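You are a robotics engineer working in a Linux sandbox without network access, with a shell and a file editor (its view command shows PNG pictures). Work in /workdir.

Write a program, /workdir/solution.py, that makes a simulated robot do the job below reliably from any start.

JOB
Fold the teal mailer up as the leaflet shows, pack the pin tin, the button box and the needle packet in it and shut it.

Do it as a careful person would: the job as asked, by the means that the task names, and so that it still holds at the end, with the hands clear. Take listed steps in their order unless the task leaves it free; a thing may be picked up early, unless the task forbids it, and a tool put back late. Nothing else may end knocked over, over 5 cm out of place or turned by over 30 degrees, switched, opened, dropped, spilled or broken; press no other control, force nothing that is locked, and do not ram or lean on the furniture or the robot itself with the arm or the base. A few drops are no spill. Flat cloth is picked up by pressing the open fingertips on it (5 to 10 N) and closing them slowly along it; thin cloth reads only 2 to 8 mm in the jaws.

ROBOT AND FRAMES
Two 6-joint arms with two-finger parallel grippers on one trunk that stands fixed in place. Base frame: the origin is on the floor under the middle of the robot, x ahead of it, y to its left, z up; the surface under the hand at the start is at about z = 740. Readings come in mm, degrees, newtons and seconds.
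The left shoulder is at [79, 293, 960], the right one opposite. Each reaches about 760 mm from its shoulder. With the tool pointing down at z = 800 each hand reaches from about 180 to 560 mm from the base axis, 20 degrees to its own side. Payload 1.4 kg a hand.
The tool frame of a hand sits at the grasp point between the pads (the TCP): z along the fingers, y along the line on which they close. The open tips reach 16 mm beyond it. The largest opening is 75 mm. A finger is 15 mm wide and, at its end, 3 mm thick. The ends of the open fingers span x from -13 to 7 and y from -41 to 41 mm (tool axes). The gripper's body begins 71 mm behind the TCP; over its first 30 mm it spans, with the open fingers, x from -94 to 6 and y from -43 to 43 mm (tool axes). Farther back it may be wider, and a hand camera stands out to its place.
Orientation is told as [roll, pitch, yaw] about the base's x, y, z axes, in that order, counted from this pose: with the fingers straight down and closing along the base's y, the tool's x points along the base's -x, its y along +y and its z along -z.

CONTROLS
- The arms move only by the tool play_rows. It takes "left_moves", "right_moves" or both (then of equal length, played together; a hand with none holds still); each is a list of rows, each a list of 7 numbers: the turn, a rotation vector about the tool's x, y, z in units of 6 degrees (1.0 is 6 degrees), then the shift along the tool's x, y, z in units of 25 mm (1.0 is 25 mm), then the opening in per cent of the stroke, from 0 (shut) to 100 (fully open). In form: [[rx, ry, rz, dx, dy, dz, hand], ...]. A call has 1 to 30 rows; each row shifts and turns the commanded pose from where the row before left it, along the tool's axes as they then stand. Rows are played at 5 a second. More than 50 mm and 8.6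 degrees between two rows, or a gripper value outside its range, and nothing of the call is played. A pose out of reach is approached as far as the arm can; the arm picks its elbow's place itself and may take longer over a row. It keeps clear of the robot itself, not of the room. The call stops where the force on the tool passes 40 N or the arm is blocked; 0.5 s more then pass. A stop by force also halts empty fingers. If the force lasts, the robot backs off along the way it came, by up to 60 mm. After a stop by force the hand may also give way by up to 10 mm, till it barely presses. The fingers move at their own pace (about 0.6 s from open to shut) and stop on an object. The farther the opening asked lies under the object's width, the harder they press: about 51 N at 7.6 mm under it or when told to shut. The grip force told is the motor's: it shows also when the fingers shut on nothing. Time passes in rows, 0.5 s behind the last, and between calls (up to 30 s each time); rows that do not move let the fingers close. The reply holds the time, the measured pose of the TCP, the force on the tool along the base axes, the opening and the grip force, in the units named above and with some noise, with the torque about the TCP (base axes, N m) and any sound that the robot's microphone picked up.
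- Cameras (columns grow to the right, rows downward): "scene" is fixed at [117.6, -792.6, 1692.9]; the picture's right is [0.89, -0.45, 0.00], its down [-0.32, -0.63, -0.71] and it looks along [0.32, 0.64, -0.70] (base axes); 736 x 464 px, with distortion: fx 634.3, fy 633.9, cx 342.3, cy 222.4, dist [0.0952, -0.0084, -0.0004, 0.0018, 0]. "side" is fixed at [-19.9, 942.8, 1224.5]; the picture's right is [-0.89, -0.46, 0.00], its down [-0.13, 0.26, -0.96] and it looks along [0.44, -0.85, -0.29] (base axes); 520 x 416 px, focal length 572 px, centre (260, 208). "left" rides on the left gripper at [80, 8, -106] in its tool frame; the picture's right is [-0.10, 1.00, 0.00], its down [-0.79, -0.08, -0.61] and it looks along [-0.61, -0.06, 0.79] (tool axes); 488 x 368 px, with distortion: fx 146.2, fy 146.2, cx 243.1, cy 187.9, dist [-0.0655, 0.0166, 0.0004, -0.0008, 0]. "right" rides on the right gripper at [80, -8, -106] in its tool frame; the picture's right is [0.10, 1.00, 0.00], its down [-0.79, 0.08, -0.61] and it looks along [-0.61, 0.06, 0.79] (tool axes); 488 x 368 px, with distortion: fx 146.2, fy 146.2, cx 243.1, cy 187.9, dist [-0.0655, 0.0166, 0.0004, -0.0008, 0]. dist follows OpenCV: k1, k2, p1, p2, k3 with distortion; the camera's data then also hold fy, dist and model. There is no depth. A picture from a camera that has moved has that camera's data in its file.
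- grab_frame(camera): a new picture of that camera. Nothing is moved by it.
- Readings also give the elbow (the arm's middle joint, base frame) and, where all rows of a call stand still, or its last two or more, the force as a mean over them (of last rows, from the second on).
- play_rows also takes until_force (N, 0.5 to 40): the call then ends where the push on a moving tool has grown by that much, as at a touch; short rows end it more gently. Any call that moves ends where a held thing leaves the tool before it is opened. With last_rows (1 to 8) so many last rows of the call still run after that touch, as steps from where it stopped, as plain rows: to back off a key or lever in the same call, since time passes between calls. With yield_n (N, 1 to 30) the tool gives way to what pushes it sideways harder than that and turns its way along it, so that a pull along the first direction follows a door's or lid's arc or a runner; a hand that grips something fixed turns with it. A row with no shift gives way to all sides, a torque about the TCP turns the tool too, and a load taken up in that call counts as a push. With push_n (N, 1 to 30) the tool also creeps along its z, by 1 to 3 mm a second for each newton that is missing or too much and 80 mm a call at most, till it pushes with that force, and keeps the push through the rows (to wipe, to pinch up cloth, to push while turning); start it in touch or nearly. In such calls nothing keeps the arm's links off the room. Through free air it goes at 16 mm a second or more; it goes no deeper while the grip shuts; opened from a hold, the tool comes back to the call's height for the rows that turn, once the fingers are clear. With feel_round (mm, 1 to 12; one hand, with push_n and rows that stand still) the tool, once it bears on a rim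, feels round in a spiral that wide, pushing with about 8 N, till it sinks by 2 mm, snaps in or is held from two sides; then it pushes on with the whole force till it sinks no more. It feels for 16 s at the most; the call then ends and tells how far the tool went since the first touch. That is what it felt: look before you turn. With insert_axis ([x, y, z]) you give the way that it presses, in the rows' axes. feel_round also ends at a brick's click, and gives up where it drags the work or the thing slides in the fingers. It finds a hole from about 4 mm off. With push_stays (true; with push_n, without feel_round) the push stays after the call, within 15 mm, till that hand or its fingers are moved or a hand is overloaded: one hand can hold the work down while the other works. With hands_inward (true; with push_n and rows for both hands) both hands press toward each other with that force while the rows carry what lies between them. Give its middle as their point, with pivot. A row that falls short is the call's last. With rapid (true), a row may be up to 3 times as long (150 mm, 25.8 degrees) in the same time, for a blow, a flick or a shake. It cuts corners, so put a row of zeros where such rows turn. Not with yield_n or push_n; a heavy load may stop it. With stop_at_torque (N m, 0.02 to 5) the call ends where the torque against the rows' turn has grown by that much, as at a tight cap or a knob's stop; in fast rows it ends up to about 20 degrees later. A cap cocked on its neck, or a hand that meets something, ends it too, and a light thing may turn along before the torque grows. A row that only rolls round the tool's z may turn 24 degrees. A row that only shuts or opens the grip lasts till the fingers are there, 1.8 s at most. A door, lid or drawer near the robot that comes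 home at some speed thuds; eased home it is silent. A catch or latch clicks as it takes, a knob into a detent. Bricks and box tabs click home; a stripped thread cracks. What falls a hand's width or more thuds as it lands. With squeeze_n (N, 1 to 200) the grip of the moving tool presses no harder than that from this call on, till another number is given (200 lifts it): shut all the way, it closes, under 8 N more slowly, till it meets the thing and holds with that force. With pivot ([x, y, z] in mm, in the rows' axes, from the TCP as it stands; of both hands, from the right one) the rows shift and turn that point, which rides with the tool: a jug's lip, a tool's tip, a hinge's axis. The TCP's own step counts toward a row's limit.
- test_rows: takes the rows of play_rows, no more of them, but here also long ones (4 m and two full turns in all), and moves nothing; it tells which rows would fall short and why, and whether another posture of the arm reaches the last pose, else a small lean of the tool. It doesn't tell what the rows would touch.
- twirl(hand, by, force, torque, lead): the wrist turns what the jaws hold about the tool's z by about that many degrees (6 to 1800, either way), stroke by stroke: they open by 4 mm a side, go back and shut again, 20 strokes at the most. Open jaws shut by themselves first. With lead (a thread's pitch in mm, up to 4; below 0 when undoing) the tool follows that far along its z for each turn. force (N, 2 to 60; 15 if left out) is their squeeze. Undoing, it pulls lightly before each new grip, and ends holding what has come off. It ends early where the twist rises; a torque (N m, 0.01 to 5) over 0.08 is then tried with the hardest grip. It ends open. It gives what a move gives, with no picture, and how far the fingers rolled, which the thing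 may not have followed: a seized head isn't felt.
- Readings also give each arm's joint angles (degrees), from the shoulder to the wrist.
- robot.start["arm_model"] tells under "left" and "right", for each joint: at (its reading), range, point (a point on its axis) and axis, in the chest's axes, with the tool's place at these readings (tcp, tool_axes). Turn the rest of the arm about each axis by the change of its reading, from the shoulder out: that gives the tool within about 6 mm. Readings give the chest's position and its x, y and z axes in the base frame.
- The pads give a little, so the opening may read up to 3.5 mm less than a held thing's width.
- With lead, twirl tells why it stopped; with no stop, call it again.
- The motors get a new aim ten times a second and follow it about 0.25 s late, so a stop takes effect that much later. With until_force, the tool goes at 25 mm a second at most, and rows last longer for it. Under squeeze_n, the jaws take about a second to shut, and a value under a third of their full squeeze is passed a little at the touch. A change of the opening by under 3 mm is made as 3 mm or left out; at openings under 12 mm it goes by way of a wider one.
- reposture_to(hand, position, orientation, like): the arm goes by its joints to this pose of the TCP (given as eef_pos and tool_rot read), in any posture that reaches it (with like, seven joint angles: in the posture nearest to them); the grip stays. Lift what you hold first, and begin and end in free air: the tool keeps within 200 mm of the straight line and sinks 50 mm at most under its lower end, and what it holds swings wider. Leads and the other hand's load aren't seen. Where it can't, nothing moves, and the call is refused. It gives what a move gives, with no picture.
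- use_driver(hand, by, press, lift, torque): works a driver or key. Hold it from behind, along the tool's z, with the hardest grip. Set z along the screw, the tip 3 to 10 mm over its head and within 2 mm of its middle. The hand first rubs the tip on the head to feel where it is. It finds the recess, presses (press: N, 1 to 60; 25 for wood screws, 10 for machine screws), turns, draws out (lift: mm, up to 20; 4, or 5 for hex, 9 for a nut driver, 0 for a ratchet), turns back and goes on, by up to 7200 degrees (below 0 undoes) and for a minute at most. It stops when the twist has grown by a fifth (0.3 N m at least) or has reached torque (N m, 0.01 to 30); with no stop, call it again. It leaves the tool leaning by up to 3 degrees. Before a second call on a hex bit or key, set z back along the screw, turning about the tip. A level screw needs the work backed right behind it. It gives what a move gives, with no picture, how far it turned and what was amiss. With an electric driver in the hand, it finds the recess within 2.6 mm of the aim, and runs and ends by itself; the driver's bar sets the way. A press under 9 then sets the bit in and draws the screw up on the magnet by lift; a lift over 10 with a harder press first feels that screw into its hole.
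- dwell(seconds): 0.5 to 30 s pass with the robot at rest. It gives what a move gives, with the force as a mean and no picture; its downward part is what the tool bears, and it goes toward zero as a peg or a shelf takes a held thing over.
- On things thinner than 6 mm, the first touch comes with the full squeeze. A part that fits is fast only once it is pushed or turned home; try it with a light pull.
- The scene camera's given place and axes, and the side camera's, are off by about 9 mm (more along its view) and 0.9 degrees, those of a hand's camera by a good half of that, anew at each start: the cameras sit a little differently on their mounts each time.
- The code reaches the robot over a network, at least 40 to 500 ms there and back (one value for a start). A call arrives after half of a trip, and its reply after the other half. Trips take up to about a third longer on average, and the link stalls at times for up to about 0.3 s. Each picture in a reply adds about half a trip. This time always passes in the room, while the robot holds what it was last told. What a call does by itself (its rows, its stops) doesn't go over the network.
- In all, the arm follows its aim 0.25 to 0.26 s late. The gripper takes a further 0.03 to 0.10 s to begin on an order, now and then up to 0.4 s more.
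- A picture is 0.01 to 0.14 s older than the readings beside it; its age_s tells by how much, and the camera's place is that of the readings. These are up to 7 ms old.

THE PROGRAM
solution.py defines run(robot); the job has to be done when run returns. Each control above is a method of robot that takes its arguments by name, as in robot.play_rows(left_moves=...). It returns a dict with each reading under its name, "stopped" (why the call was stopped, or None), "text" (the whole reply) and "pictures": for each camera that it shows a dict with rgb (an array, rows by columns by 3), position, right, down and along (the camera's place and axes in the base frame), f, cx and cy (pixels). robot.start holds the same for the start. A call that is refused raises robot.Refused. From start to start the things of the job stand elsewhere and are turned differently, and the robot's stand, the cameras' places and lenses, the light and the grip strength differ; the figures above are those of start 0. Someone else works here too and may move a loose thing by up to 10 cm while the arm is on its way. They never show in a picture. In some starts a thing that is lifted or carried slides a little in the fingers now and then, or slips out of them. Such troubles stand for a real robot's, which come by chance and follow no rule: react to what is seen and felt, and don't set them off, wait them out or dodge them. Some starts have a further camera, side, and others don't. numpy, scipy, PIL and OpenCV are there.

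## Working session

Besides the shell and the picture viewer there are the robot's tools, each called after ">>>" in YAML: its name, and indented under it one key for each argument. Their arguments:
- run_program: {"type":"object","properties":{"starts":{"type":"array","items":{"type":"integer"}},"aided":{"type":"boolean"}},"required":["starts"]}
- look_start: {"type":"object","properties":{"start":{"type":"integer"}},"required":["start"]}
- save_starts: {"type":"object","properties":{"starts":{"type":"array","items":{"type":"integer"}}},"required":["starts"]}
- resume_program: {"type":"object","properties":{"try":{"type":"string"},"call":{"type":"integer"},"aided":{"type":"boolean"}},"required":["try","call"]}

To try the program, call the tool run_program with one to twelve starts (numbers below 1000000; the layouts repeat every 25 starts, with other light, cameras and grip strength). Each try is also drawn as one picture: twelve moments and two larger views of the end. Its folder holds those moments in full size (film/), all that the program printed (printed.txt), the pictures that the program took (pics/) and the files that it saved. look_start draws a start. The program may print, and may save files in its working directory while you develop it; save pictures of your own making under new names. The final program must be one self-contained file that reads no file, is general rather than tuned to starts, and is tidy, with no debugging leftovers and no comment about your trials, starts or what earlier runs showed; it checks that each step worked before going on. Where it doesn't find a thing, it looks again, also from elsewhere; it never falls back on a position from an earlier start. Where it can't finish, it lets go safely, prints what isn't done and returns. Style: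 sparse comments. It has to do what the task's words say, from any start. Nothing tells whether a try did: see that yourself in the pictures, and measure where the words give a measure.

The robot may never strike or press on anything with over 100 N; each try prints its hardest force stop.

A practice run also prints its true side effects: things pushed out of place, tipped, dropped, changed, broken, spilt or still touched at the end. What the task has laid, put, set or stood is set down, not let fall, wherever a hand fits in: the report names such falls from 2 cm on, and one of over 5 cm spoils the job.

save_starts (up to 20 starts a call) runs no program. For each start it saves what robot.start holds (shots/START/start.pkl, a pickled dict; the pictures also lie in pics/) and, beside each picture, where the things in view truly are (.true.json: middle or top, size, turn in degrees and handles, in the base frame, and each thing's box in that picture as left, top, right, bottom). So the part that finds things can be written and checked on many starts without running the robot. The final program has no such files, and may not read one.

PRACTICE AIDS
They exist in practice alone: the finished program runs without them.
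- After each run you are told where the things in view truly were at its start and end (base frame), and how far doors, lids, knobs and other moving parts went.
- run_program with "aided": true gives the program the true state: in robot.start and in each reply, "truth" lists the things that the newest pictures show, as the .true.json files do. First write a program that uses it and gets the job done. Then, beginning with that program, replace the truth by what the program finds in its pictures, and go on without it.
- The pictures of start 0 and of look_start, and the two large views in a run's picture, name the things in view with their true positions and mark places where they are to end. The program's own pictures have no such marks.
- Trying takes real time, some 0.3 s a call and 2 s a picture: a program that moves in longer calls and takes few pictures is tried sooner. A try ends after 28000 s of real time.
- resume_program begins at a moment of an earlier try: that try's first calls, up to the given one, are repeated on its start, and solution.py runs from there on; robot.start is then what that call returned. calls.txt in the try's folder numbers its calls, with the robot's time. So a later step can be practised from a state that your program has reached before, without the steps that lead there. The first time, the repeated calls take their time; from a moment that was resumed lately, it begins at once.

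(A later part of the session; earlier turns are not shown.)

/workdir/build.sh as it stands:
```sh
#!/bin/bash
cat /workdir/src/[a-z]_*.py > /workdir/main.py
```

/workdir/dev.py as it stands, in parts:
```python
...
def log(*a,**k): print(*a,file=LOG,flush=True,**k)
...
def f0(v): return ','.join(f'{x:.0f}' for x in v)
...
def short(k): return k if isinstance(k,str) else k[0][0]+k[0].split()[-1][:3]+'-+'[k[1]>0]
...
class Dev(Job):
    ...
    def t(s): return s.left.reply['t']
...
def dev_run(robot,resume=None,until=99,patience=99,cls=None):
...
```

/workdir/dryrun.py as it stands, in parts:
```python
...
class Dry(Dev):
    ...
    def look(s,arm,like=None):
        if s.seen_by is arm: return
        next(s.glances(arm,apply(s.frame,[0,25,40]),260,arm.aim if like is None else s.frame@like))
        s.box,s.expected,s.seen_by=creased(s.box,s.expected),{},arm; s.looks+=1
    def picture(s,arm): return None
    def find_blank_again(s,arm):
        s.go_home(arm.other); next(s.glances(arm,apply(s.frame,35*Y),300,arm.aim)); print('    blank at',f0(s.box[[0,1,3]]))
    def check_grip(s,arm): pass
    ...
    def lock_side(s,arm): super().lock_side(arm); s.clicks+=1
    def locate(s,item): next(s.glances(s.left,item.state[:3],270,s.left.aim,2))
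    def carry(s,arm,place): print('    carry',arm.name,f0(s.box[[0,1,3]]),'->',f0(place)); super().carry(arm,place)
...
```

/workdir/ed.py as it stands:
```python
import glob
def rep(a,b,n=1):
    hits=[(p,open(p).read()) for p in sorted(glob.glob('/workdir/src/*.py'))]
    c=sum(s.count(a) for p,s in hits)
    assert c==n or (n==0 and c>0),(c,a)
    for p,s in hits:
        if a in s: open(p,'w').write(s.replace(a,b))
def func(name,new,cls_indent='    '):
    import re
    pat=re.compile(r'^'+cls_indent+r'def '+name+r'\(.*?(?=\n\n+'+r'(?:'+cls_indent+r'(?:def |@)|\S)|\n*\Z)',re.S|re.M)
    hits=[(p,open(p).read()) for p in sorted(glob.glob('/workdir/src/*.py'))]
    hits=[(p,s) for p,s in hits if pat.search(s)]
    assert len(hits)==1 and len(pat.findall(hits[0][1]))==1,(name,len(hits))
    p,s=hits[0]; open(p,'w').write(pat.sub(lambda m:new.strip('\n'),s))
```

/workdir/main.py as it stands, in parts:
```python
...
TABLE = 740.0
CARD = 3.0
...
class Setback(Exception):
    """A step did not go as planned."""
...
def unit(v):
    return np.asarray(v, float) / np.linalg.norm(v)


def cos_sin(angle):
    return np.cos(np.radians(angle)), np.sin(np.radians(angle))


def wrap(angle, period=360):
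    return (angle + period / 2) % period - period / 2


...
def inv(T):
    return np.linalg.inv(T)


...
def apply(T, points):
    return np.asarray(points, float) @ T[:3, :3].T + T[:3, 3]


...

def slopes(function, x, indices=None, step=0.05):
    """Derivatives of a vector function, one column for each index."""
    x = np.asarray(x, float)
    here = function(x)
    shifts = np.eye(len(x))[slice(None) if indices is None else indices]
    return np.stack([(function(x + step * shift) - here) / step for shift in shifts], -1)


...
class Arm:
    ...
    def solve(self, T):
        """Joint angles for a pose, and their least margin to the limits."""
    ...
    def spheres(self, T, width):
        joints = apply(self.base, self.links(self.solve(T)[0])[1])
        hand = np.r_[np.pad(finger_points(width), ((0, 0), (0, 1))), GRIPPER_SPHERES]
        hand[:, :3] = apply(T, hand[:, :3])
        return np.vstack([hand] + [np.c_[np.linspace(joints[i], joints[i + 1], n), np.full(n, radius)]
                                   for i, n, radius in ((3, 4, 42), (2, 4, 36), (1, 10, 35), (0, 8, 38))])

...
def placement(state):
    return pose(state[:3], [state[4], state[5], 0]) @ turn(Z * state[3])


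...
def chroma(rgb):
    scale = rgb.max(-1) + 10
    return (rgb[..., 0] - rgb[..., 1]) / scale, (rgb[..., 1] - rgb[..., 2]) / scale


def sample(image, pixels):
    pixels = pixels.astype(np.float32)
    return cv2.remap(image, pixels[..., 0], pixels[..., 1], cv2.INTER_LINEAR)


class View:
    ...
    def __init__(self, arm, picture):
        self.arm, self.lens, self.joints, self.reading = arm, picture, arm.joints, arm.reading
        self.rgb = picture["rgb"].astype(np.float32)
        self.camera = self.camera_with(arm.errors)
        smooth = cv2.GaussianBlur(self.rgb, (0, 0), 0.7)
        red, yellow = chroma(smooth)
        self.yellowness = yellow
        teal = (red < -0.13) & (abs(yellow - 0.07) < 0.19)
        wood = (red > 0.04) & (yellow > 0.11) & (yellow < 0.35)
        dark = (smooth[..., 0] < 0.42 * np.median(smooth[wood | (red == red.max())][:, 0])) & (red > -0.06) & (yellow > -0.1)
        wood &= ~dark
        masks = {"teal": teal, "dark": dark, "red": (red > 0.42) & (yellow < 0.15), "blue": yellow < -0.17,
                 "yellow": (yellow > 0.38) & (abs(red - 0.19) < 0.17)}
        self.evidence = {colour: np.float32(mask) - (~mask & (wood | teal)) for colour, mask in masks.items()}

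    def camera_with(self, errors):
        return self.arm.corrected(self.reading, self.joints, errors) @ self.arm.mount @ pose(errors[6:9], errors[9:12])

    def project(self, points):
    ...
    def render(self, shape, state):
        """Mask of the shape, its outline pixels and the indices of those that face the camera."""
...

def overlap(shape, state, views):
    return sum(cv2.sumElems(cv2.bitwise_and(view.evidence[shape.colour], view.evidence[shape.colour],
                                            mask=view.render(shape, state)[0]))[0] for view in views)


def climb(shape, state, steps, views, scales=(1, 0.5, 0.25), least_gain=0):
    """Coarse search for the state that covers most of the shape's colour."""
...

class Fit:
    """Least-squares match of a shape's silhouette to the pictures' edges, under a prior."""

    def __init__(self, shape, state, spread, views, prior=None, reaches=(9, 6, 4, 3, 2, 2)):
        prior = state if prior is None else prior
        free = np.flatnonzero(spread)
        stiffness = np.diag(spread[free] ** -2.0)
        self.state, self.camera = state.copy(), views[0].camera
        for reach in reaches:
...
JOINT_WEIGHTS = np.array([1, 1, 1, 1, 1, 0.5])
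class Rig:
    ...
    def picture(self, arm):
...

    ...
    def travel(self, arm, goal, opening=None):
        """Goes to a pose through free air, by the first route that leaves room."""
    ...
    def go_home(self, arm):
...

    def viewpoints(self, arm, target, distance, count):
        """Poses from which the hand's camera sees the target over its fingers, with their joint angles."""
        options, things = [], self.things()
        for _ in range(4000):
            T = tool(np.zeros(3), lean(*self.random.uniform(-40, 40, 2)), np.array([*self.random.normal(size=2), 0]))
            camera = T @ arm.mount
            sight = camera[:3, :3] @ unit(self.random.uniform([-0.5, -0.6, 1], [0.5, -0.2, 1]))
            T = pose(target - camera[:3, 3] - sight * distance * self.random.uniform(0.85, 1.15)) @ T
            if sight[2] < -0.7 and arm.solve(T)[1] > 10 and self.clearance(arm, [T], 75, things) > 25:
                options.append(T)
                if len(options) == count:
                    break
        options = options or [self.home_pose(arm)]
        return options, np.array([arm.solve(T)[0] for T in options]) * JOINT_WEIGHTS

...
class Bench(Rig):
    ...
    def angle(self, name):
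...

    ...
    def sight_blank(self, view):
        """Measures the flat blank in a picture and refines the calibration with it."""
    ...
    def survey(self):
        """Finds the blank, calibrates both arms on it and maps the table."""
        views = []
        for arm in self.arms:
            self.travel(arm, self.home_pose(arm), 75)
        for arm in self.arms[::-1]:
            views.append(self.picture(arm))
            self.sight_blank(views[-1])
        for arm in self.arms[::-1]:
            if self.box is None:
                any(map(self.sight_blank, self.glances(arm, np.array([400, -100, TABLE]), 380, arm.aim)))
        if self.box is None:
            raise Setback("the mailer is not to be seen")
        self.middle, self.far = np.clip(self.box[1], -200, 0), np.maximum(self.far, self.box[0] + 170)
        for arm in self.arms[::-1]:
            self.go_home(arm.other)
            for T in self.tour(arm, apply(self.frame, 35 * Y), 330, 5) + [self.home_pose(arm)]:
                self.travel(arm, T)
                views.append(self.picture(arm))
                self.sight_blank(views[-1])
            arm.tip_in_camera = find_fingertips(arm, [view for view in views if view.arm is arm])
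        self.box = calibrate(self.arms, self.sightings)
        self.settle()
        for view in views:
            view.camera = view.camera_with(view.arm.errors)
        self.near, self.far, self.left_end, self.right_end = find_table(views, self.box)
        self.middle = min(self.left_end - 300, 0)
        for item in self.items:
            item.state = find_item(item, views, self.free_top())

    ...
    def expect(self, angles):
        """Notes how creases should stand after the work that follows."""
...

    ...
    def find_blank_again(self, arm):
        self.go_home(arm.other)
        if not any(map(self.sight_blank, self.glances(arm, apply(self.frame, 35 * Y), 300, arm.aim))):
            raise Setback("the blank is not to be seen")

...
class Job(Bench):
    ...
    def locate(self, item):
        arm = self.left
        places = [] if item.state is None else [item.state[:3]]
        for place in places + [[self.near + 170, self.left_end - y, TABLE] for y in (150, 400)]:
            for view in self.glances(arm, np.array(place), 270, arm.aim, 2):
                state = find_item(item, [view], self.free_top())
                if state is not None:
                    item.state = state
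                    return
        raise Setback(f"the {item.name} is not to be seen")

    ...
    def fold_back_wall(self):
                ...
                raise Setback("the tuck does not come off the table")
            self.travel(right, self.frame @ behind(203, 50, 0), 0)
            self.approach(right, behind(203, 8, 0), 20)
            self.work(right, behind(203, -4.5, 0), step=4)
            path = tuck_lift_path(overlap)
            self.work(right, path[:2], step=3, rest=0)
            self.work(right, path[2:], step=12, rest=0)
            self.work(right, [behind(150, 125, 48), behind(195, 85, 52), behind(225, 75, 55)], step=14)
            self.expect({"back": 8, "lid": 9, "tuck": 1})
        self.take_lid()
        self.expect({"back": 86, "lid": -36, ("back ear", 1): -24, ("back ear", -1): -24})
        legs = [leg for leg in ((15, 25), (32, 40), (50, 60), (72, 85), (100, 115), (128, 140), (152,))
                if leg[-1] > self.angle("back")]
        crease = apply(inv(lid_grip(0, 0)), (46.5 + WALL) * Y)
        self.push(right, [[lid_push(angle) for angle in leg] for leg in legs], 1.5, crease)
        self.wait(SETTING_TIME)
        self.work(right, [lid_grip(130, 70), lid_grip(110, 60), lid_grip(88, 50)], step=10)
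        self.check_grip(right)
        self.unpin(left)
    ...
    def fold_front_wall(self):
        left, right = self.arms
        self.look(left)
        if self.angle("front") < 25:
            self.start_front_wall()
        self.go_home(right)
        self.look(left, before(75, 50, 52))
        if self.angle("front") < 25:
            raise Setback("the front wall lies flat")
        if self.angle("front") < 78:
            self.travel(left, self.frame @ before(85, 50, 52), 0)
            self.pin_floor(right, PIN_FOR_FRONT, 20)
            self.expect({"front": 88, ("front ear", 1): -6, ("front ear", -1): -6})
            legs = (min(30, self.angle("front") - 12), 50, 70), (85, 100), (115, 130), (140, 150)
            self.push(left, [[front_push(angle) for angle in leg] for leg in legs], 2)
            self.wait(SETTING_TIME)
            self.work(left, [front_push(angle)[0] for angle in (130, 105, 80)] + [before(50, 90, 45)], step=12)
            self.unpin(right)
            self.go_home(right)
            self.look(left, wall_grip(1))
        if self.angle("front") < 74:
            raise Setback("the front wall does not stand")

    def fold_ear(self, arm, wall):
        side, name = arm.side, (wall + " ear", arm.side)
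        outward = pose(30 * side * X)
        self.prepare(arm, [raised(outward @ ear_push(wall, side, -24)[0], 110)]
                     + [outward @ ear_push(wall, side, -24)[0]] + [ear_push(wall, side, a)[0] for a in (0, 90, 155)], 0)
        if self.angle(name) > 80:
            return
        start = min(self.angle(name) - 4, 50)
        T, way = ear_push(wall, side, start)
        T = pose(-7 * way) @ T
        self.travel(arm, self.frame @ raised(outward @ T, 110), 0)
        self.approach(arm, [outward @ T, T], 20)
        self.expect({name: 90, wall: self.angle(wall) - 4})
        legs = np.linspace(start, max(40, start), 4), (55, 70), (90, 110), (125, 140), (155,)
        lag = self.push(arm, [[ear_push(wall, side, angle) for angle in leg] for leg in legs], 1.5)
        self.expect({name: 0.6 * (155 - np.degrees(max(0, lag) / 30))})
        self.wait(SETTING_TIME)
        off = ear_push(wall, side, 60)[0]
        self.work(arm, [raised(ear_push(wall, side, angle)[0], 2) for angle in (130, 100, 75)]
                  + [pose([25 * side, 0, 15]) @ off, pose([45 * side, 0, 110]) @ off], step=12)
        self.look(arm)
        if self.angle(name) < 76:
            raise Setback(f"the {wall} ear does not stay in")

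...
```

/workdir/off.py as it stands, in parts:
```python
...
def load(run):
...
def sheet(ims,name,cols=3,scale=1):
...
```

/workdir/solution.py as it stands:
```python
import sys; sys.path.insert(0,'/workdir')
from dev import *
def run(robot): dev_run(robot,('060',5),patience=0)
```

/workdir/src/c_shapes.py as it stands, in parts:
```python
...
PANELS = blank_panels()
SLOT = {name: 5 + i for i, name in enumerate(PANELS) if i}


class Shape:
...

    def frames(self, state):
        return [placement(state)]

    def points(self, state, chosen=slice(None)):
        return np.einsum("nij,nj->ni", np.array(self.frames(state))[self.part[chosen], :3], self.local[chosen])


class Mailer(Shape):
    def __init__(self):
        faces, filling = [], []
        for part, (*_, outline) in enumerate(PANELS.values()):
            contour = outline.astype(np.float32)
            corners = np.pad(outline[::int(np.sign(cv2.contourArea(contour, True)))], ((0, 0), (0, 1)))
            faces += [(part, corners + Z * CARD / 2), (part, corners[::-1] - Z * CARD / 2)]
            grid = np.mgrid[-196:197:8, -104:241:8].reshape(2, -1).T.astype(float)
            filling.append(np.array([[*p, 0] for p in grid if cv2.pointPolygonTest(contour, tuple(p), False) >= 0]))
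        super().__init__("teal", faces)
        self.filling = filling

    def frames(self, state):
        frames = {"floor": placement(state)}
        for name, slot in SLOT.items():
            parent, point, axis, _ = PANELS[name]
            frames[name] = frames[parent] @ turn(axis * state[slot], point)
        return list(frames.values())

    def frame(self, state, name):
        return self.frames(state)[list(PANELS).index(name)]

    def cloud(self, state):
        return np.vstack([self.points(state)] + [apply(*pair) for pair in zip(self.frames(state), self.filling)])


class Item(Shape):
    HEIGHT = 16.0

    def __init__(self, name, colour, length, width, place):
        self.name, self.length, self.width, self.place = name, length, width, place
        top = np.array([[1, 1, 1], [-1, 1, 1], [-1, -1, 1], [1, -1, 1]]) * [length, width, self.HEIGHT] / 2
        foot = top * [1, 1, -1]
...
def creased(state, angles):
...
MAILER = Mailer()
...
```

>>> resume_program:
  try: "060_start0"
  call: 96
  aided: true

```text
start 0: the program ran to its end; ended at 496 s after 107 calls; force stops 0; side effects: parcel front is still touched; picture: runs/064_start0/film.png
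truly, at the start (base frame, mm): teal mailer middle [440.0, -161.0, 741.0], turned -28.0 degrees; pin tin middle [525.0, 182.0, 748.0], turned -11.0 degrees; teal mailer inside top [442.0, -157.0, 743.0], turned -28.0 degrees; button box middle [343.0, 78.0, 748.0], turned -169.0 degrees; needle packet middle [424.0, 98.0, 748.0], turned 112.0 degrees; teal mailer left front ear middle [322.0, -181.0, 741.0], turned to -0.0 degrees (shut 90.0, open 0.0); teal mailer left outer wall middle [346.0, -111.0, 741.0], turned to -0.0 degrees (shut 90.0, open 0.0); teal mailer front wall middle [406.0, -226.0, 741.0], turned to 0.0 degrees (shut 90.0, open 0.0); teal mailer left wall top middle [319.0, -97.0, 741.0], turned to -0.0 degrees (shut 90.0, open 0.0); teal mailer left inner wall middle [292.0, -83.0, 741.0], turned to -0.0 degrees (shut 90.0, open 0.0); teal mailer left back ear middle [390.0, -52.0, 741.0], turned to 0.0 degrees (shut 90.0, open 0.0); teal mailer back wall middle [474.0, -95.0, 741.0], turned to -0.0 degrees (shut 90.0, open 0.0); teal mailer right front ear middle [491.0, -269.0, 741.0], turned to -0.0 degrees (shut 90.0, open 0.0); teal mailer left lid wing middle [431.0, 9.0, 741.0], turned to 0.0 degrees (shut 90.0, open 0.0); teal mailer right outer wall middle [534.0, -210.0, 741.0], turned to -0.0 degrees (shut 90.0, open 0.0); teal mailer right back ear middle [558.0, -140.0, 741.0], turned to 0.0 degrees (shut 90.0, open 0.0)
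truly, at the end (base frame, mm): teal mailer middle [435.0, -56.0, 742.0], turned 90.0 degrees; pin tin middle [525.0, 182.0, 748.0], turned -11.0 degrees; teal mailer inside top [431.0, -56.0, 743.0], turned 90.0 degrees; button box middle [345.0, 195.0, 748.0], turned 180.0 degrees; needle packet middle [417.0, 193.0, 748.0], turned -179.0 degrees; teal mailer front wall middle [482.0, -56.0, 769.0], turned to 89.0 degrees (shut 90.0, open 0.0); teal mailer right front ear middle [486.0, 39.0, 767.0], turned to -12.9 degrees (shut 90.0, open 0.0); teal mailer right outer wall middle [435.0, 50.0, 742.0], turned to 0.5 degrees (shut 90.0, open 0.0); teal mailer back wall middle [382.0, -56.0, 768.0], turned to 75.6 degrees (shut 90.0, open 0.0); teal mailer right wall top middle [434.0, 81.0, 742.0], turned to -0.2 degrees (shut 90.0, open 0.0); teal mailer right back ear middle [372.0, 36.0, 764.0], turned to -29.0 degrees (shut 90.0, open 0.0); teal mailer left lid wing middle [339.0, -143.0, 820.0], turned to 0.4 degrees (shut 90.0, open 0.0); teal mailer left front ear middle [488.0, -150.0, 767.0], turned to -13.2 degrees (shut 90.0, open 0.0); teal mailer left back ear middle [402.0, -130.0, 772.0], turned to 92.7 degrees (shut 90.0, open 0.0); teal mailer right inner wall middle [434.0, 111.0, 742.0], turned to 0.2 degrees (shut 90.0, open 0.0); teal mailer lid middle [338.0, -57.0, 820.0], turned to -41.5 degrees (shut 90.0, open 0.0)
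truly, parts that move: teal mailer left front ear turns from 90 (shut) to 0 (open) degrees: -0 at the start, -27.9 to 0.3 on the way, -13.2 at the end; teal mailer left outer wall turns from 90 (shut) to 0 (open) degrees: -0 at the start, -0 to 0.4 on the way, 0.3 at the end; teal mailer front wall turns from 90 (shut) to 0 (open) degrees: 0 at the start, 0 to 146.7 on the way, 89 at the end; teal mailer left wall top turns from 90 (shut) to 0 (open) degrees: -0 at the start, -0 to -0 on the way, -0 at the end; teal mailer left inner wall turns from 90 (shut) to 0 (open) degrees: -0 at the start, -0 to -0 on the way, -0 at the end; teal mailer left back ear turns from 90 (shut) to 0 (open) degrees: 0 at the start, -55.1 to 156.1 on the way, 92.7 at the end; teal mailer back wall turns from 90 (shut) to 0 (open) degrees: -0 at the start, -0 to 153.7 on the way, 75.6 at the end; teal mailer right front ear turns from 90 (shut) to 0 (open) degrees: -0 at the start, -27.9 to 0.5 on the way, -12.9 at the end
```

```bash
cd /workdir && cat runs/064*/log.txt; ./trc 064 123 204 | sed 's/ w0.0//g; s/:[0-9]* / /' | grep -v "travel [lr] [^=]*$"
```

```text
[5] fold the back wall t=238 call=96 F15
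  look l #0 441,-11,173 err -0.8,-1.7,0.4 mv 1
  look r #1 442,-10,174 err -0.1,-1.2,0.7 mv 1
  look r #2 442,-11,174 err 0.1,-2.0,0.6 mv 1 back -1/-0 lid 14/11 tuck -0
  look r #3 442,-11,174 err 0.4,-1.8,0.6 mv 0 back 4/3 lid 13 tuck 2
  push lag 0.0
  look l #4 443,-12,174 err 0.5,0.2,-0.2 mv 1 back 90/91 lid -39/-41 bear+ -30/-29 bear- -29/-29
[6] fold the front wall t=332 call=138 F21
  look l #5 448,-21,173 err 0.2,-1.7,0.2 mv 11 front 43/46 back 84/85
  push lag 0.5
  look l #6 446,-20,173 err -1.9,-0.8,-0.0 mv 2 front 87/87 fear+ -9/-13 fear- 5/-13
[7] fold the right front ear t=408 call=171 F31
  carry l 430,-56,90
  look r #7 436,-57,90 err -0.4,-1.1,-0.7 mv 6 fear- 4/-13
  push lag 0.1
  look r #8 435,-56,90 err -1.5,-0.4,-0.7 mv 1 front 87/89 fear- 93/-13
[8] fold the right back ear t=460 call=191 F13
  push lag -2.4
  look r #9 434,-56,91 err -0.8,-0.1,0.6 mv 0 back 75/76 fear- 93/-13 bear- 21/93
!! Could not fold the right back ear: the back ear does not stay in.
cut at 495.9 203
123 take_lid r -4,166,25 d3,-1,-0 F-0,-0,0 w31.6
124 grip_card r -4,164,28 d2,-2,3 F-0,-1,2 w2.2 back=0 lid=25
125 push r -4,156,56 d3,4,-10 F-3,0,-5 w2.2 back=17 lid=16
126 push l 5,-22,-1 d1,19,19 F-0,-2,21 r -3,148,72 d3,8,-14 F1,2,-6 w2.2 back=24 lid=13 box1,0,-1,2
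127 push r -2,127,92 d4,13,-16 F1,5,-3 w2.2 back=47 lid=2 box1,0,-1,0
128 push r -2,90,112 d5,15,-12 F-0,7,-0 w2.4 back=80 lid=-22
129 push r -3,44,111 d6,9,-8 F6,5,4 w2.2 back=119 lid=-51
130 push r -2,21,100 d5,6,-1 F0,5,10 w2.2 back=139 lid=-64 bear+=-7 bear-=-7
131 push r -3,17,94 d4,4,4 F3,6,17 w2.2 back=146 lid=-70 bear+=-23 bear-=-23
132 push r -2,16,92 d4,4,3 F-1,4,15 w2.2 back=149 lid=-74 bear+=-35 bear-=-35
133 fold_back_wall r -3,13,88 d4,2,-1 F0,2,9 w2.2 back=154 lid=-79 bear+=-55 bear-=-55
134 fold_back_wall l 4,-21,-2 d0,20,18 F0,-2,17 r -5,93,107 d1,0,-1 F-1,-1,-1 w2.2 back=91 lid=-42 bear-=-29
135 unpin l 3,-20,5 d-1,3,3 F-3,1,-2
136 unpin l 3,-22,134 d-1,1,3 F1,-1,-1 bear+=-29
140 start_front_wall l 25,-147,88 d0,-0,-2 F0,0,0 w59.7 r -7,119,127 d-0,3,-2 F-0,0,1 w2.2 back=80 box-4,6,-1,2
141 start_front_wall l 28,-73,44 d3,1,-0 F1,1,-0 w59.7
142 start_front_wall l 28,-71,48 d3,4,4 F-1,-1,0 w2.7 front=24
143 start_front_wall l 28,-69,19 d3,4,4 F0,-1,2 w2.7 r -7,90,106 d-1,-2,-1 F-1,1,1 w2.2 back=100 lid=-48
144 start_front_wall r -6,90,104 d0,-1,-3 F-1,-1,-1 w49.7 back=89 lid=-46 box-4,8,-1,2
145 start_front_wall r 8,149,173 d-2,1,-2 F-0,0,-1 w49.7 back=87 lid=-42
146 start_front_wall l 25,-42,33 d-0,5,3 F4,-1,5 w2.7 front=87 box-6,10,-2,0
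147 start_front_wall l 25,-64,26 d-0,1,2 F-1,0,3 w2.7 front=50 box-6,7,-1,0
148 start_front_wall l 26,-64,24 d1,1,0 F-0,0,-1 w25.7 front=46
149 start_front_wall l 24,-98,68 d-1,1,1 F-1,1,-0 w25.7
155 pin_floor r 26,17,3 d1,4,-6 F0,0,1
156 pin_floor r 28,15,-0 d3,2,1 F-0,2,11
157 pin_floor r 31,19,-7 d7,-9,13 F-0,3,29
158 push l 26,-64,39 d1,-3,-6 F-3,-2,-1 front=70
159 push l 26,-44,41 d0,-5,-5 F-2,-4,-1 front=97
160 push l 26,-21,32 d1,-2,-1 F-1,-4,2 front=132
161 push l 27,-15,27 d2,-5,4 F1,-10,7 front=141 fear+=-12 fear-=-12
162 push l 27,-14,25 d2,-3,6 F4,-9,8 front=144 fear+=-20 fear-=-20
163 push fear+=-23 fear-=-23
164 push l 27,-13,23 d1,-1,8 F3,-9,9
165 fold_front_wall front=147 fear+=-28 fear-=-28
166 fold_front_wall l 25,-99,92 d-0,-2,2 F-1,0,-2 front=87 fear+=-13 fear-=-13
167 unpin r 28,15,1 d0,0,2 F-2,-0,3
168 unpin r 28,14,127 d-0,-0,-2 F-1,-1,-0
173 take_wall l 27,-47,35 d1,1,-0 F-0,0,1 w30.0
174 grip_card l 26,-48,34 d0,-1,-1 F-1,0,1 w2.7 box-2,1,0,0
175 bear_down l 28,-48,31 d-19,9,16 F1,-0,13 w2.7
176 carry l 23,-47,39 d-3,1,4 F-0,1,-1 w2.7 back=84 box-5,2,0,2
177 carry l -35,6,33 d-3,0,-2 F3,0,1 w2.7 box6,38,-82,0
178 bear_down l 27,-50,29 d-12,-11,12 F-0,0,12 w2.7 r -306,103,178 d-0,0,-0 F-0,-0,0
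179 travel r 5,51,197 d0,1,-7 F-2,2,-1 front=89
182 fold_ear r -106,-56,18 d-1,3,-2 F-1,-1,-2 fear-=-21
183 push r -100,-26,19 d1,1,-1 F-0,-1,-0 fear-=-13
184 push r -91,-18,19 d1,3,-0 F-1,-2,-1
185 push r -70,-13,17 d1,3,-0 F-0,-2,-1
186 push r -54,-21,16 d1,2,-1 F-0,2,1
187 push r -48,-28,15 d2,2,-1 F-0,1,1
188 fold_ear:1457
189 fold_ear r -140,-24,130 d1,0,-0 F-0,-1,-1
194 fold_ear r -91,83,10 d1,2,0 F-0,-2,-1
195 push r -104,31,13 d-1,4,-0 F-0,2,0 bear-=35
196 push r -93,21,14 d-2,4,-2 F-2,4,0 back=86 bear-=64
197 push r -73,20,19 d-3,-1,-3 F-1,2,1 back=82 bear-=107
198 push r -58,27,18 d-3,-3,-3 F-1,-2,0 back=77 bear-=138
199 push r -51,35,18 d-1,-3,-1 F-2,-1,-1 bear-=156
200 fold_ear:1457
201 fold_ear r -145,20,123 d-2,-2,1 F-0,-3,-1 bear-=93
```

```bash
cd /workdir && cat > see.py <<'EOF'
from off import *
# see.py run idx... : picture, overlay of truth (yellow)
A,V=load(sys.argv[1]); ims=[]
for i in map(int,sys.argv[2:]):
    v=V[i]; v.camera=v.camera_with(v.info['errors']); t=v.info['truth'].copy()
    ims+=[cv2.resize(np.uint8(v.rgb),None,fx=1.3,fy=1.3,interpolation=cv2.INTER_CUBIC)]
    print(i,v.info['h'],f0(apply(inv(placement(v.info['box'])),v.camera[:3,3])))
sheet(ims,'see.png',cols=2)
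EOF
python3 see.py 064 6 7 8 9
```

```text
6 left 87,-51,299
7 right -89,49,309
8 right -90,22,261
9 right -133,29,292
```

View /workdir/tmp/see.png

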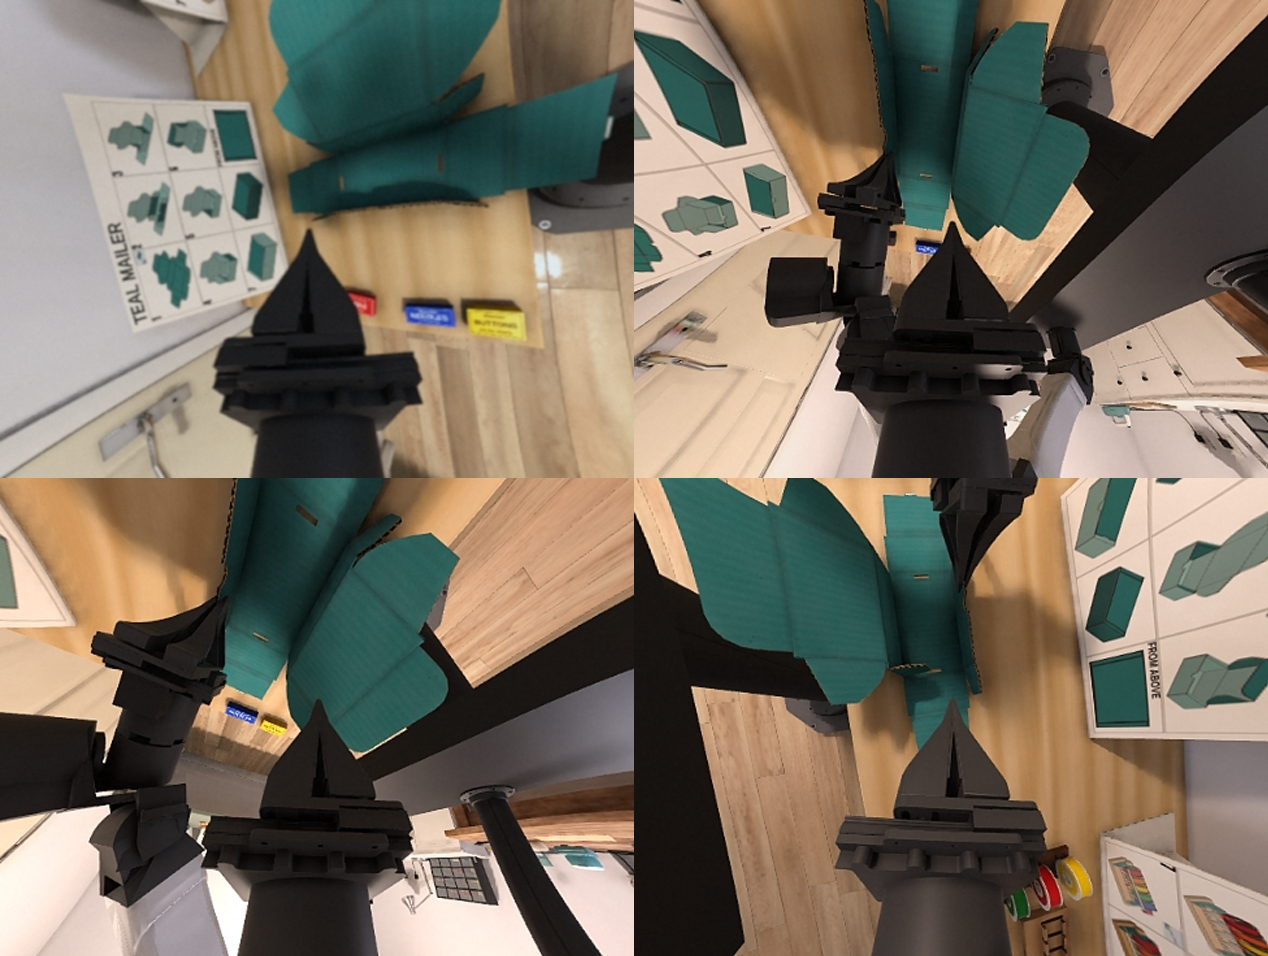

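```bash
cd /workdir && cat > tmp/t24.py <<'EOF'
import sys; sys.path.insert(0,'/workdir')
from off import *
A,V=load('064'); ims=[]
for i in (5,6,9):
    v=V[i]; g=cv2.GaussianBlur(v.rgb,(0,0),.7)
    red,yel=chroma(g); k=np.ones((7,7),np.uint8)
    top=cv2.morphologyEx(red,cv2.MORPH_TOPHAT,k)
    L=np.log(g+15); med=np.log(cv2.medianBlur(np.uint8(g),7).astype(np.float32)+15); d=np.linalg.norm(L-med,axis=-1)
    sl=np.s_[0:230,90:400]
    ims+=[v.rgb[sl],np.dstack([np.clip(top*700,0,255)]*3)[sl],np.dstack([np.clip(d*400,0,255)]*3)[sl]]
sheet(ims,'see.png',cols=3,scale=1.4)
EOF
python3 tmp/t24.py
```

```text
(no output)
```

View /workdir/tmp/see.png

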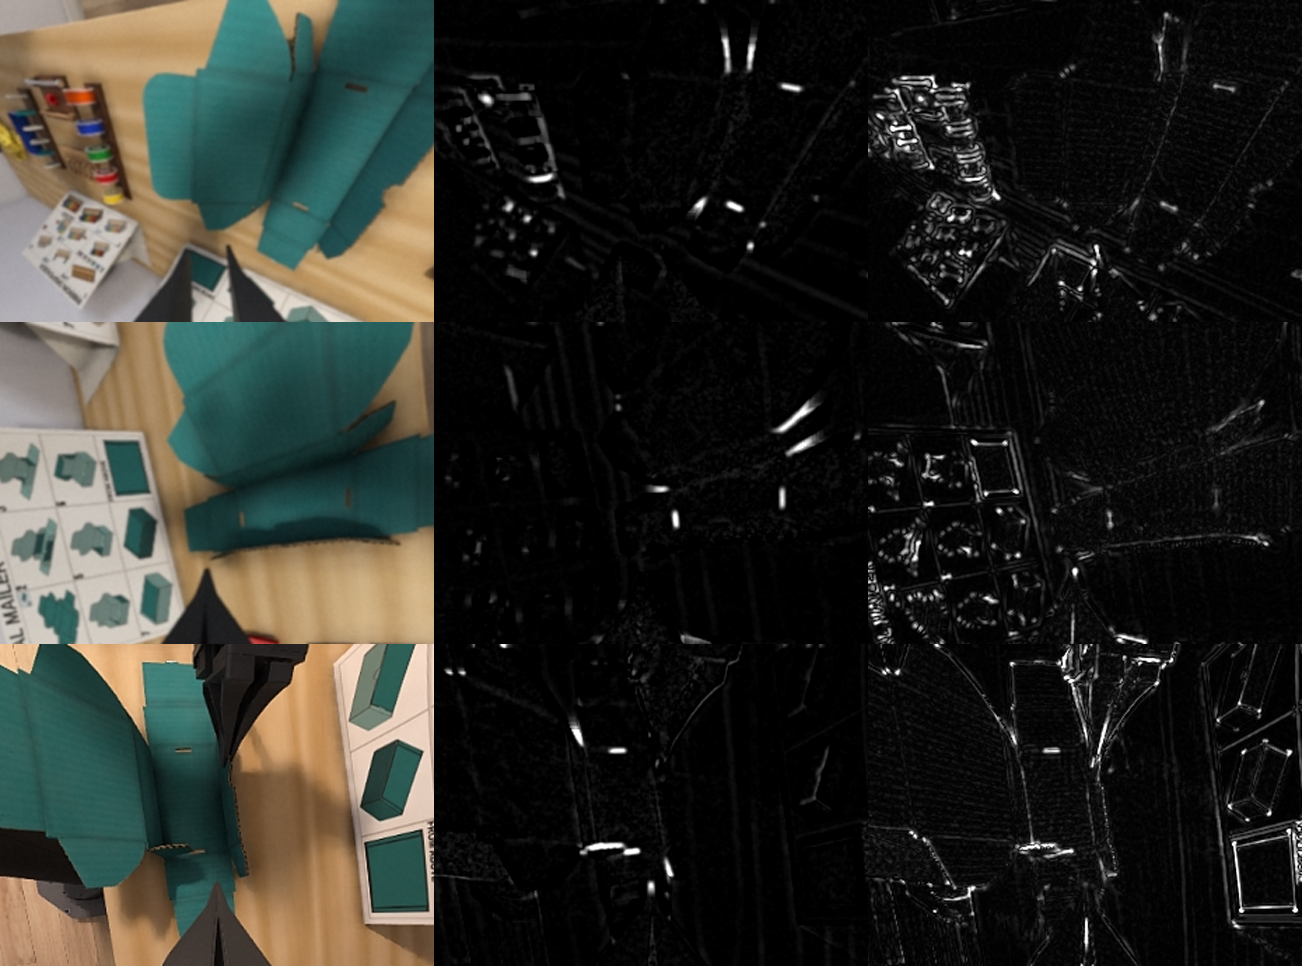

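```bash
cd /workdir && python3 - <<'EOF'
from ed import *
rep("""SLOT = {name: 5 + i for i, name in enumerate(PANELS) if i}
""","""SLOT = {name: 5 + i for i, name in enumerate(PANELS) if i}
FLAPS = [name for name in PANELS if name == "tuck" or name[0].endswith(("ear", "wing"))]
""")
rep("""        return np.einsum("nij,nj->ni", np.array(self.frames(state))[self.part[chosen], :3], self.local[chosen])
""","""        return np.einsum("nij,nj->ni", np.array(self.frames(state))[self.part[chosen], :3], self.local[chosen])

    def likeness(self, state, view):
        evidence = view.evidence[self.colour]
        return cv2.sumElems(cv2.bitwise_and(evidence, evidence, mask=view.render(self, state)[0]))[0]
""")
s=open('src/c_shapes.py').read()
a=s.index("class Mailer(Shape):"); b=s.index("    def frames(self, state):\n        frames = {")
s=s[:a]+'''class Mailer(Shape):
    MAP_ORIGIN = 250

    def __init__(self):
        faces, self.map = [], np.full((2 * self.MAP_ORIGIN,) * 2, 255, np.uint8)
        for part, (*_, outline) in enumerate(PANELS.values()):
            corners = np.pad(outline[::int(np.sign(cv2.contourArea(outline.astype(np.float32), True)))], ((0, 0), (0, 1)))
            faces += [(part, corners + Z * CARD / 2), (part, corners[::-1] - Z * CARD / 2)]
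            cv2.fillPoly(self.map, [np.round(outline[:, ::-1] + self.MAP_ORIGIN).astype(np.int32)], part)
        super().__init__("teal", faces)
        self.filling = [np.pad(8.0 * np.argwhere(self.map[::8, ::8] == part) - self.MAP_ORIGIN, ((0, 0), (0, 1)))
                        for part in range(len(PANELS))]
        along = (self.local[self.next] - self.local)[:, :3]
        on_flap = np.isin(self.part, [SLOT[name] - 5 for name in FLAPS]) & (self.local[:, 1] != PANELS["tuck"][1][1])
        self.cut = np.flatnonzero(on_flap & (self.local[:, 2] > 0) & (abs(along[:, 0]) > abs(along[:, 1])))
        self.cut_middles = np.c_[self.local[self.cut, :2] + along[self.cut, :2] / 2, np.tile([0, 1], (len(self.cut), 1))]
        self.cut_areas = np.cross(along[self.cut], Z) * CARD

    def likeness(self, state, view):
        """Also counts the flaps' cut edges, whose brown flutes stand out where teal lies behind teal."""
        frames, eye = np.array(self.frames(state)), view.camera[:3, 3]
        points = np.einsum("nij,nj->ni", frames[self.part[self.cut], :3], self.cut_middles)
        areas = np.einsum("nij,nj->ni", frames[self.part[self.cut], :3, :3], self.cut_areas)
        sizes = (areas * (eye - points)).sum(1).clip(0) * view.lens["f"] ** 2 / np.linalg.norm(eye - points, axis=1) ** 3
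        local = np.array([apply(inv(frame), np.r_[points, [eye]]) for frame in frames])
        rays = local[:, -1:] - local[:, :-1]
        share = -local[:, :-1, 2:] / (rays[..., 2:] + 1e-9)
        i, j = np.moveaxis((local[:, :-1] + share * rays + self.MAP_ORIGIN)[..., :2].clip(0, len(self.map) - 1).astype(int), -1, 0)
        hidden = ((self.map[i, j] == np.arange(len(frames))[:, None]) & (abs(share[..., 0] - 0.51) < 0.49)).any(0)
        return super().likeness(state, view) + 5 * (sizes * ~hidden) @ sample(view.flutes, view.project(points)[None])[0]

'''+s[b:]
open('src/c_shapes.py','w').write(s)
rep("""        self.evidence = {colour:""","""        ridges = (cv2.morphologyEx(red, cv2.MORPH_TOPHAT, np.ones((7, 7))) / 0.2).clip(0, 1)
        self.flutes = cv2.GaussianBlur(ridges - np.float32(0.3) * teal, (0, 0), 0.8)
        self.evidence = {colour:""")
func("overlap",'''
def overlap(shape, state, views):
    return sum(shape.likeness(state, view) for view in views)
''','')
rep('''class Fit:''','''def scan(state, name, hope, views):
    """The state with the best angle for one flap; where the pictures tell nothing, that is the one hoped for."""
    def score(angle):
        return overlap(MAILER, creased(state, {name: angle}), views) - 8 * np.log1p(((angle - hope) / 15) ** 2)

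    rough = max(range(-48, 135, 4), key=score)
    return creased(state, {name: max(range(rough - 3, rough + 4), key=score)})


class Fit:''')
func("glances",'''
    def share_shown(self, arm, T, points):
        """The share of the points that the hand's camera sees, past its own fingers and the other arm."""
        camera, other = T @ arm.mount, arm.other.spheres(arm.other.pose, arm.other.opening)[::3]
        local, centres = apply(inv(camera), points), apply(inv(camera), other[:, :3])
        u, v = (local[:, :2] / local[:, 2:].clip(1)).T
        nearest = (centres @ local.T / (local**2).sum(1)).clip(0, 1)[..., None] * local
        hidden = (np.linalg.norm(nearest - centres[:, None], axis=2) < other[:, 3:] + 7).any(0)
        return np.mean((abs(u) < 1.6) & (v > -1.2) & (v < (1.3 * abs(u) - 0.55).clip(-0.15, 1.2)) & ~hidden)

    def glances(self, arm, points, distance, like, count=3, merit=lambda eye: 0):
        """Pictures of some points: first a good one from a posture like the given one, then from elsewhere."""
        target = points.mean(0)
        options, angles = self.viewpoints(arm, target, distance, 60)
        eyes = np.array([(T @ arm.mount)[:3, 3] for T in options])
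        scores = np.array([self.share_shown(arm, T, points) + merit(eye) + 0.4 * unit(eye - target)[2]
                           - 0.3 * np.linalg.norm(eye - target) / distance for T, eye in zip(options, eyes)])
        scores -= np.linalg.norm(angles - arm.solve(like)[0] * JOINT_WEIGHTS, axis=1) / 700
        for _ in range(count):
            best = scores.argmax()
            self.travel(arm, options[best])
            yield self.picture(arm)
            scores -= 0.5 * np.exp(-((np.linalg.norm(eyes - eyes[best], axis=1) / 130) ** 2))
''')
rep("self.random.uniform(0.85, 1.15)","self.random.uniform(0.85, 1.2)")
rep("self.glances(arm, np.array([400, -100, TABLE]), 380, arm.aim)","self.glances(arm, around([400, -100, TABLE], 200), 380, arm.aim)")
rep("self.glances(arm, apply(self.frame, 35 * Y), 300, arm.aim)","self.glances(arm, MAILER.points(self.box)[::9], 300, arm.aim)")
rep("self.glances(arm, np.array(place), 270, arm.aim, 2)","self.glances(arm, around(place, 60), 270, arm.aim, 2)")
rep('''def slopes(function''','''def around(point, radius):
    return point + radius * np.array([[0, 0, 0]] + [[*cos_sin(angle), 0] for angle in range(0, 360, 45)])


def slopes(function''')
func("look",'''
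    def measure(self, views):
        """The mailer's state in these pictures, or None."""
        hoped = creased(self.box, self.expected)
        spread = creased(np.r_[10, 10, 0, 5, 0, 0, np.full(len(SLOT), 1.5)],
                         {"back": 6, "lid": 6} | {name: 4 if name in FLAPS else 12 for name in self.expected})
        steps = {0: 8, 1: 8, 3: 4} | {SLOT[name]: 12 for name in self.expected if name not in FLAPS}
        starts = [self.box + share * (hoped - self.box) for share in (1, 0.7, 0.35, 0)[:4 if len(steps) > 3 else 1]]
        if len(views) > 1:
            starts += [hoped + np.pad([x, y], (0, len(hoped) - 2)) for x in (-70, 0, 70) for y in (-70, 0, 70)]
        tries = [climb(MAILER, start, steps, views, (3, 1, 0.5)[len(views) == 1:], 12) for start in starts]
        best = max(score for score, _ in tries)
        state = next(state for score, state in tries if score > best - 0.005 * abs(best) - 1)
        for reaches in ((9, 6, 4, 3), (3, 2, 2)):
            fit = Fit(MAILER, state, spread, views, reaches=reaches)
            state = fit.state
            for name in set(FLAPS) & set(self.expected):
                state = scan(state, name, self.expected[name], views)
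        return state if fit.matched > 50 and fit.quality > 0.75 else None

    def look(self, arm, like=None):
        """Measures the mailer's place and creases, from further viewpoints if one doesn't do."""
        def edge_on(eye):
            return -0.6 * np.mean([abs(unit(eye - middle) @ normal) for middle, normal in planes] or 0)

        if self.seen_by is arm:
            return
        hoped, views = creased(self.box, self.expected), []
        outline, flaps = MAILER.points(hoped), [name for name in self.expected if name in FLAPS]
        planes = [(outline[MAILER.part == SLOT[name] - 5].mean(0), MAILER.frame(hoped, name)[:3, 2]) for name in flaps]
        doubtful = np.isin(MAILER.part + 5, [SLOT[name] for name in flaps])
        points = np.r_[outline[::12], outline[doubtful][::2], MAILER.points(self.box)[doubtful][::2]]
        for view in self.glances(arm, points, 260, arm.aim if like is None else self.frame @ like, merit=edge_on):
            views.append(view)
            state = self.measure(views)
            if state is not None:
                for holder in self.arms:
                    if holder.hold is not None:
                        holder.hold = inv(placement(state)) @ self.frame @ holder.hold
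                self.box, self.expected, self.seen_by = state, {}, arm
                return
        raise Setback("the mailer does not look as it should")
''')
rep("""        start = min(self.angle(name) - 4, 50)
""","""        start = min(self.angle(name), -20) - 6
""")
rep("np.linspace(start, max(40, start), 4)","np.linspace(start, 40, 4)")
rep("""("back ear", 1): -24, ("back ear", -1): -24}""","""("back ear", 1): -28, ("back ear", -1): -28}""")
rep("""("front ear", 1): -6, ("front ear", -1): -6}""","""("front ear", 1): -12, ("front ear", -1): -12}""")
EOF
./build.sh; cat > remeasure.py <<'EOF'
from off import *
def remeasure(run,idx,upd={},show=True):
    A,V=load(run); g=Job.__new__(Job); out=[]
    for i in idx:
        ii=i if isinstance(i,tuple) else (i,)
        for j in ii: V[j].camera=V[j].camera_with(V[j].info['errors'])
        v=V[ii[0]]; g.box=v.info['box'].copy(); g.expected=v.info['expected']|upd; t0=time.time(); s=g.measure([V[j] for j in ii]); t=V[ii[-1]].info['truth']
        if s is None: print(i,'none'); continue
        print(i,v.info['h'][0],'err',wrap(s-t)[[0,1,3]],*[f"{short(k)} {s[j]:.0f}/{t[j]:.0f}{'?' if v.info['age'][j]>1 else ''}" for k,j in SLOT.items() if k in g.expected or k in('back','lid')],f'{time.time()-t0:.1f}s'); out.append((v,s))
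    return out
if __name__=='__main__': remeasure(sys.argv[1],[eval(a) for a in sys.argv[2:]])
EOF
python3 remeasure.py 064 2 3 4 5 6 7 8 9; python3 -c "
from remeasure import *
remeasure('064',[9],{('front ear',-1):90})"
```

```text
2 r err [ 0.1 -2.   0.6] back -1/-0 lid 13/11 tuck -2/0? 1.1s
3 r err [ 0.4 -1.9  0.6] back 4/3 lid 14/47? tuck -2/1? 0.9s
4 l err [ 0.5  0.1 -0.2] back 90/91 lid -40/-41 bear+ -33/-29 bear- 10/-29 1.4s
5 l err [ 0.2 -1.6  0.2] front 43/46 back 84/85 lid -40/-42 0.9s
6 l err [-1.7 -0.9 -0.1] front 87/87 back 83/85 lid -38/-42 fear+ -2/-13 fear- -5/-13 1.5s
7 r err [-0.5 -1.2 -0.7] back 84/84 lid -42/-42 0.2s
8 r err [-1.5 -0.4 -0.7] front 87/89 back 84/84 lid -43/-42 fear- 70/-13 0.9s
9 r err [-0.8 -0.1  0.6] back 75/76 lid -41/-42 bear- 94/93 1.0s
9 r err [-0.8 -0.1  0.6] back 75/76 lid -42/-42 fear- -13/-13 bear- 94/93 1.6s
```

```bash
cd /workdir && python3 - <<'EOF'
from ed import *
rep("""        self.expect({"back": 86, "lid": -36, ("back ear", 1): -28, ("back ear", -1): -28})
""","""        self.expect({"back": 88, "lid": -40})
        self.box = creased(self.box, {("back ear", side): -28 for side in (1, -1)})
""")
rep("""            self.expect({"front": 88, ("front ear", 1): -12, ("front ear", -1): -12})
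""","""            self.expect({"front": 88})
            self.box = creased(self.box, {("front ear", side): -12 for side in (1, -1)})
""")
rep("""            self.expect({"back": 8, "lid": 9, "tuck": 1})""","""            self.expect({"back": 6, "lid": 11})""")
s=open('dryrun.py').read()
s=s.replace("next(s.glances(arm,apply(s.frame,[0,25,40]),260,arm.aim if like is None else s.frame@like))\n        s.box,s.expected,s.seen_by=creased(s.box,s.expected),{},arm; s.looks+=1","Job.look(s,arm,like); s.looks+=1\n    def measure(s,views): return creased(s.box,s.expected)")
s=s.replace("    def find_blank_again(s,arm):\n        s.go_home(arm.other); next(s.glances(arm,apply(s.frame,35*Y),300,arm.aim)); print","    def sight_blank(s,v): return True\n    def find_blank_again(s,arm):\n        Job.find_blank_again(s,arm); print")
s=s.replace("next(s.glances(s.left,item.state[:3],270,s.left.aim,2))","Job.locate(s,item)")
open('dryrun.py','w').write(s)
EOF
cat > dr <<'EOF'
#!/bin/bash
cd /workdir; ./build.sh; python3 dryrun.py "$@" 2>&1 | grep -E "==|(far|reel|plat|hous|other|joint|~things)=-|Error|Trace|File|total|Setback" | cut -c1-170 | sed 's/  */ /g'
EOF
chmod +x dr; ./dr 1
cat > sol <<'EOF'
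#!/bin/bash
printf "import sys; sys.path.insert(0,'/workdir')\nfrom dev import *\ndef run(robot): dev_run(robot,$1)\n" > /workdir/solution.py; /workdir/build.sh
EOF
chmod +x sol; ./sol "('064',7),patience=0"
```

```text
== start 1
total 908.2000000000395
```

>>> resume_program:
  try: "064_start0"
  call: 171
  aided: true

```text
start 0: the program ran to its end; ended at 1102 s after 285 calls; force stops 0; side effects: none; picture: runs/065_start0/film.png
truly, at the start (base frame, mm): teal mailer middle [440.0, -161.0, 741.0], turned -28.0 degrees; pin tin middle [525.0, 182.0, 748.0], turned -11.0 degrees; teal mailer inside top [442.0, -157.0, 743.0], turned -28.0 degrees; button box middle [343.0, 78.0, 748.0], turned -169.0 degrees; needle packet middle [424.0, 98.0, 748.0], turned 112.0 degrees; teal mailer left front ear middle [322.0, -181.0, 741.0], turned to -0.0 degrees (shut 90.0, open 0.0); teal mailer left outer wall middle [346.0, -111.0, 741.0], turned to -0.0 degrees (shut 90.0, open 0.0); teal mailer front wall middle [406.0, -226.0, 741.0], turned to 0.0 degrees (shut 90.0, open 0.0); teal mailer left wall top middle [319.0, -97.0, 741.0], turned to -0.0 degrees (shut 90.0, open 0.0); teal mailer left inner wall middle [292.0, -83.0, 741.0], turned to -0.0 degrees (shut 90.0, open 0.0); teal mailer left back ear middle [390.0, -52.0, 741.0], turned to 0.0 degrees (shut 90.0, open 0.0); teal mailer back wall middle [474.0, -95.0, 741.0], turned to -0.0 degrees (shut 90.0, open 0.0); teal mailer right front ear middle [491.0, -269.0, 741.0], turned to -0.0 degrees (shut 90.0, open 0.0); teal mailer left lid wing middle [431.0, 9.0, 741.0], turned to 0.0 degrees (shut 90.0, open 0.0); teal mailer right outer wall middle [534.0, -210.0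, 741.0], turned to -0.0 degrees (shut 90.0, open 0.0); teal mailer right back ear middle [558.0, -140.0, 741.0], turned to 0.0 degrees (shut 90.0, open 0.0)
truly, at the end (base frame, mm): teal mailer middle [401.0, -33.0, 741.0], turned 105.0 degrees; pin tin middle [424.0, -57.0, 751.0], turned -76.0 degrees; teal mailer inside top [397.0, -34.0, 743.0], turned 105.0 degrees; button box middle [407.0, 2.0, 751.0], turned 105.0 degrees; needle packet middle [385.0, -38.0, 751.0], turned 106.0 degrees; teal mailer lid middle [401.0, -33.0, 795.0], turned to 90.9 degrees (shut 90.0, open 0.0); teal mailer right wall top middle [382.0, 40.0, 797.0], turned to 80.8 degrees (shut 90.0, open 0.0); teal mailer left wall top middle [420.0, -106.0, 796.0], turned to 91.7 degrees (shut 90.0, open 0.0); teal mailer tuck flap middle [444.0, -22.0, 769.0], turned to 88.7 degrees (shut 90.0, open 0.0); teal mailer front wall middle [447.0, -21.0, 769.0], turned to 89.1 degrees (shut 90.0, open 0.0); teal mailer right lid wing middle [383.0, 31.0, 775.0], turned to 93.2 degrees (shut 90.0, open 0.0); teal mailer right inner wall middle [383.0, 36.0, 771.0], turned to 98.4 degrees (shut 90.0, open 0.0); teal mailer left lid wing middle [417.0, -97.0, 775.0], turned to 93.6 degrees (shut 90.0, open 0.0); teal mailer back wall middle [357.0, -45.0, 769.0], turned to 91.3 degrees (shut 90.0, open 0.0); teal mailer right front ear middle [408.0, 47.0, 768.0], turned to 89.4 degrees (shut 90.0, open 0.0); teal mailer right outer wall middle [381.0, 43.0, 769.0], turned to 89.6 degrees (shut 90.0, open 0.0)
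truly, parts that move: teal mailer left front ear turns from 90 (shut) to 0 (open) degrees: -0 at the start, -27.9 to 153.1 on the way, 89.4 at the end; teal mailer left outer wall turns from 90 (shut) to 0 (open) degrees: -0 at the start, -0 to 90.5 on the way, 89.5 at the end; teal mailer front wall turns from 90 (shut) to 0 (open) degrees: 0 at the start, 0 to 146.7 on the way, 89.1 at the end; teal mailer left wall top turns from 90 (shut) to 0 (open) degrees: -0 at the start, -0 to 99.4 on the way, 91.7 at the end; teal mailer left inner wall turns from 90 (shut) to 0 (open) degrees: -0 at the start, -0 to 109.8 on the way, 87.5 at the end; teal mailer left back ear turns from 90 (shut) to 0 (open) degrees: 0 at the start, -55.1 to 150.4 on the way, 89.4 at the end; teal mailer back wall turns from 90 (shut) to 0 (open) degrees: -0 at the start, -0 to 153.7 on the way, 91.3 at the end; teal mailer right front ear turns from 90 (shut) to 0 (open) degrees: -0 at the start, -27.9 to 159.3 on the way, 89.4 at the end
```

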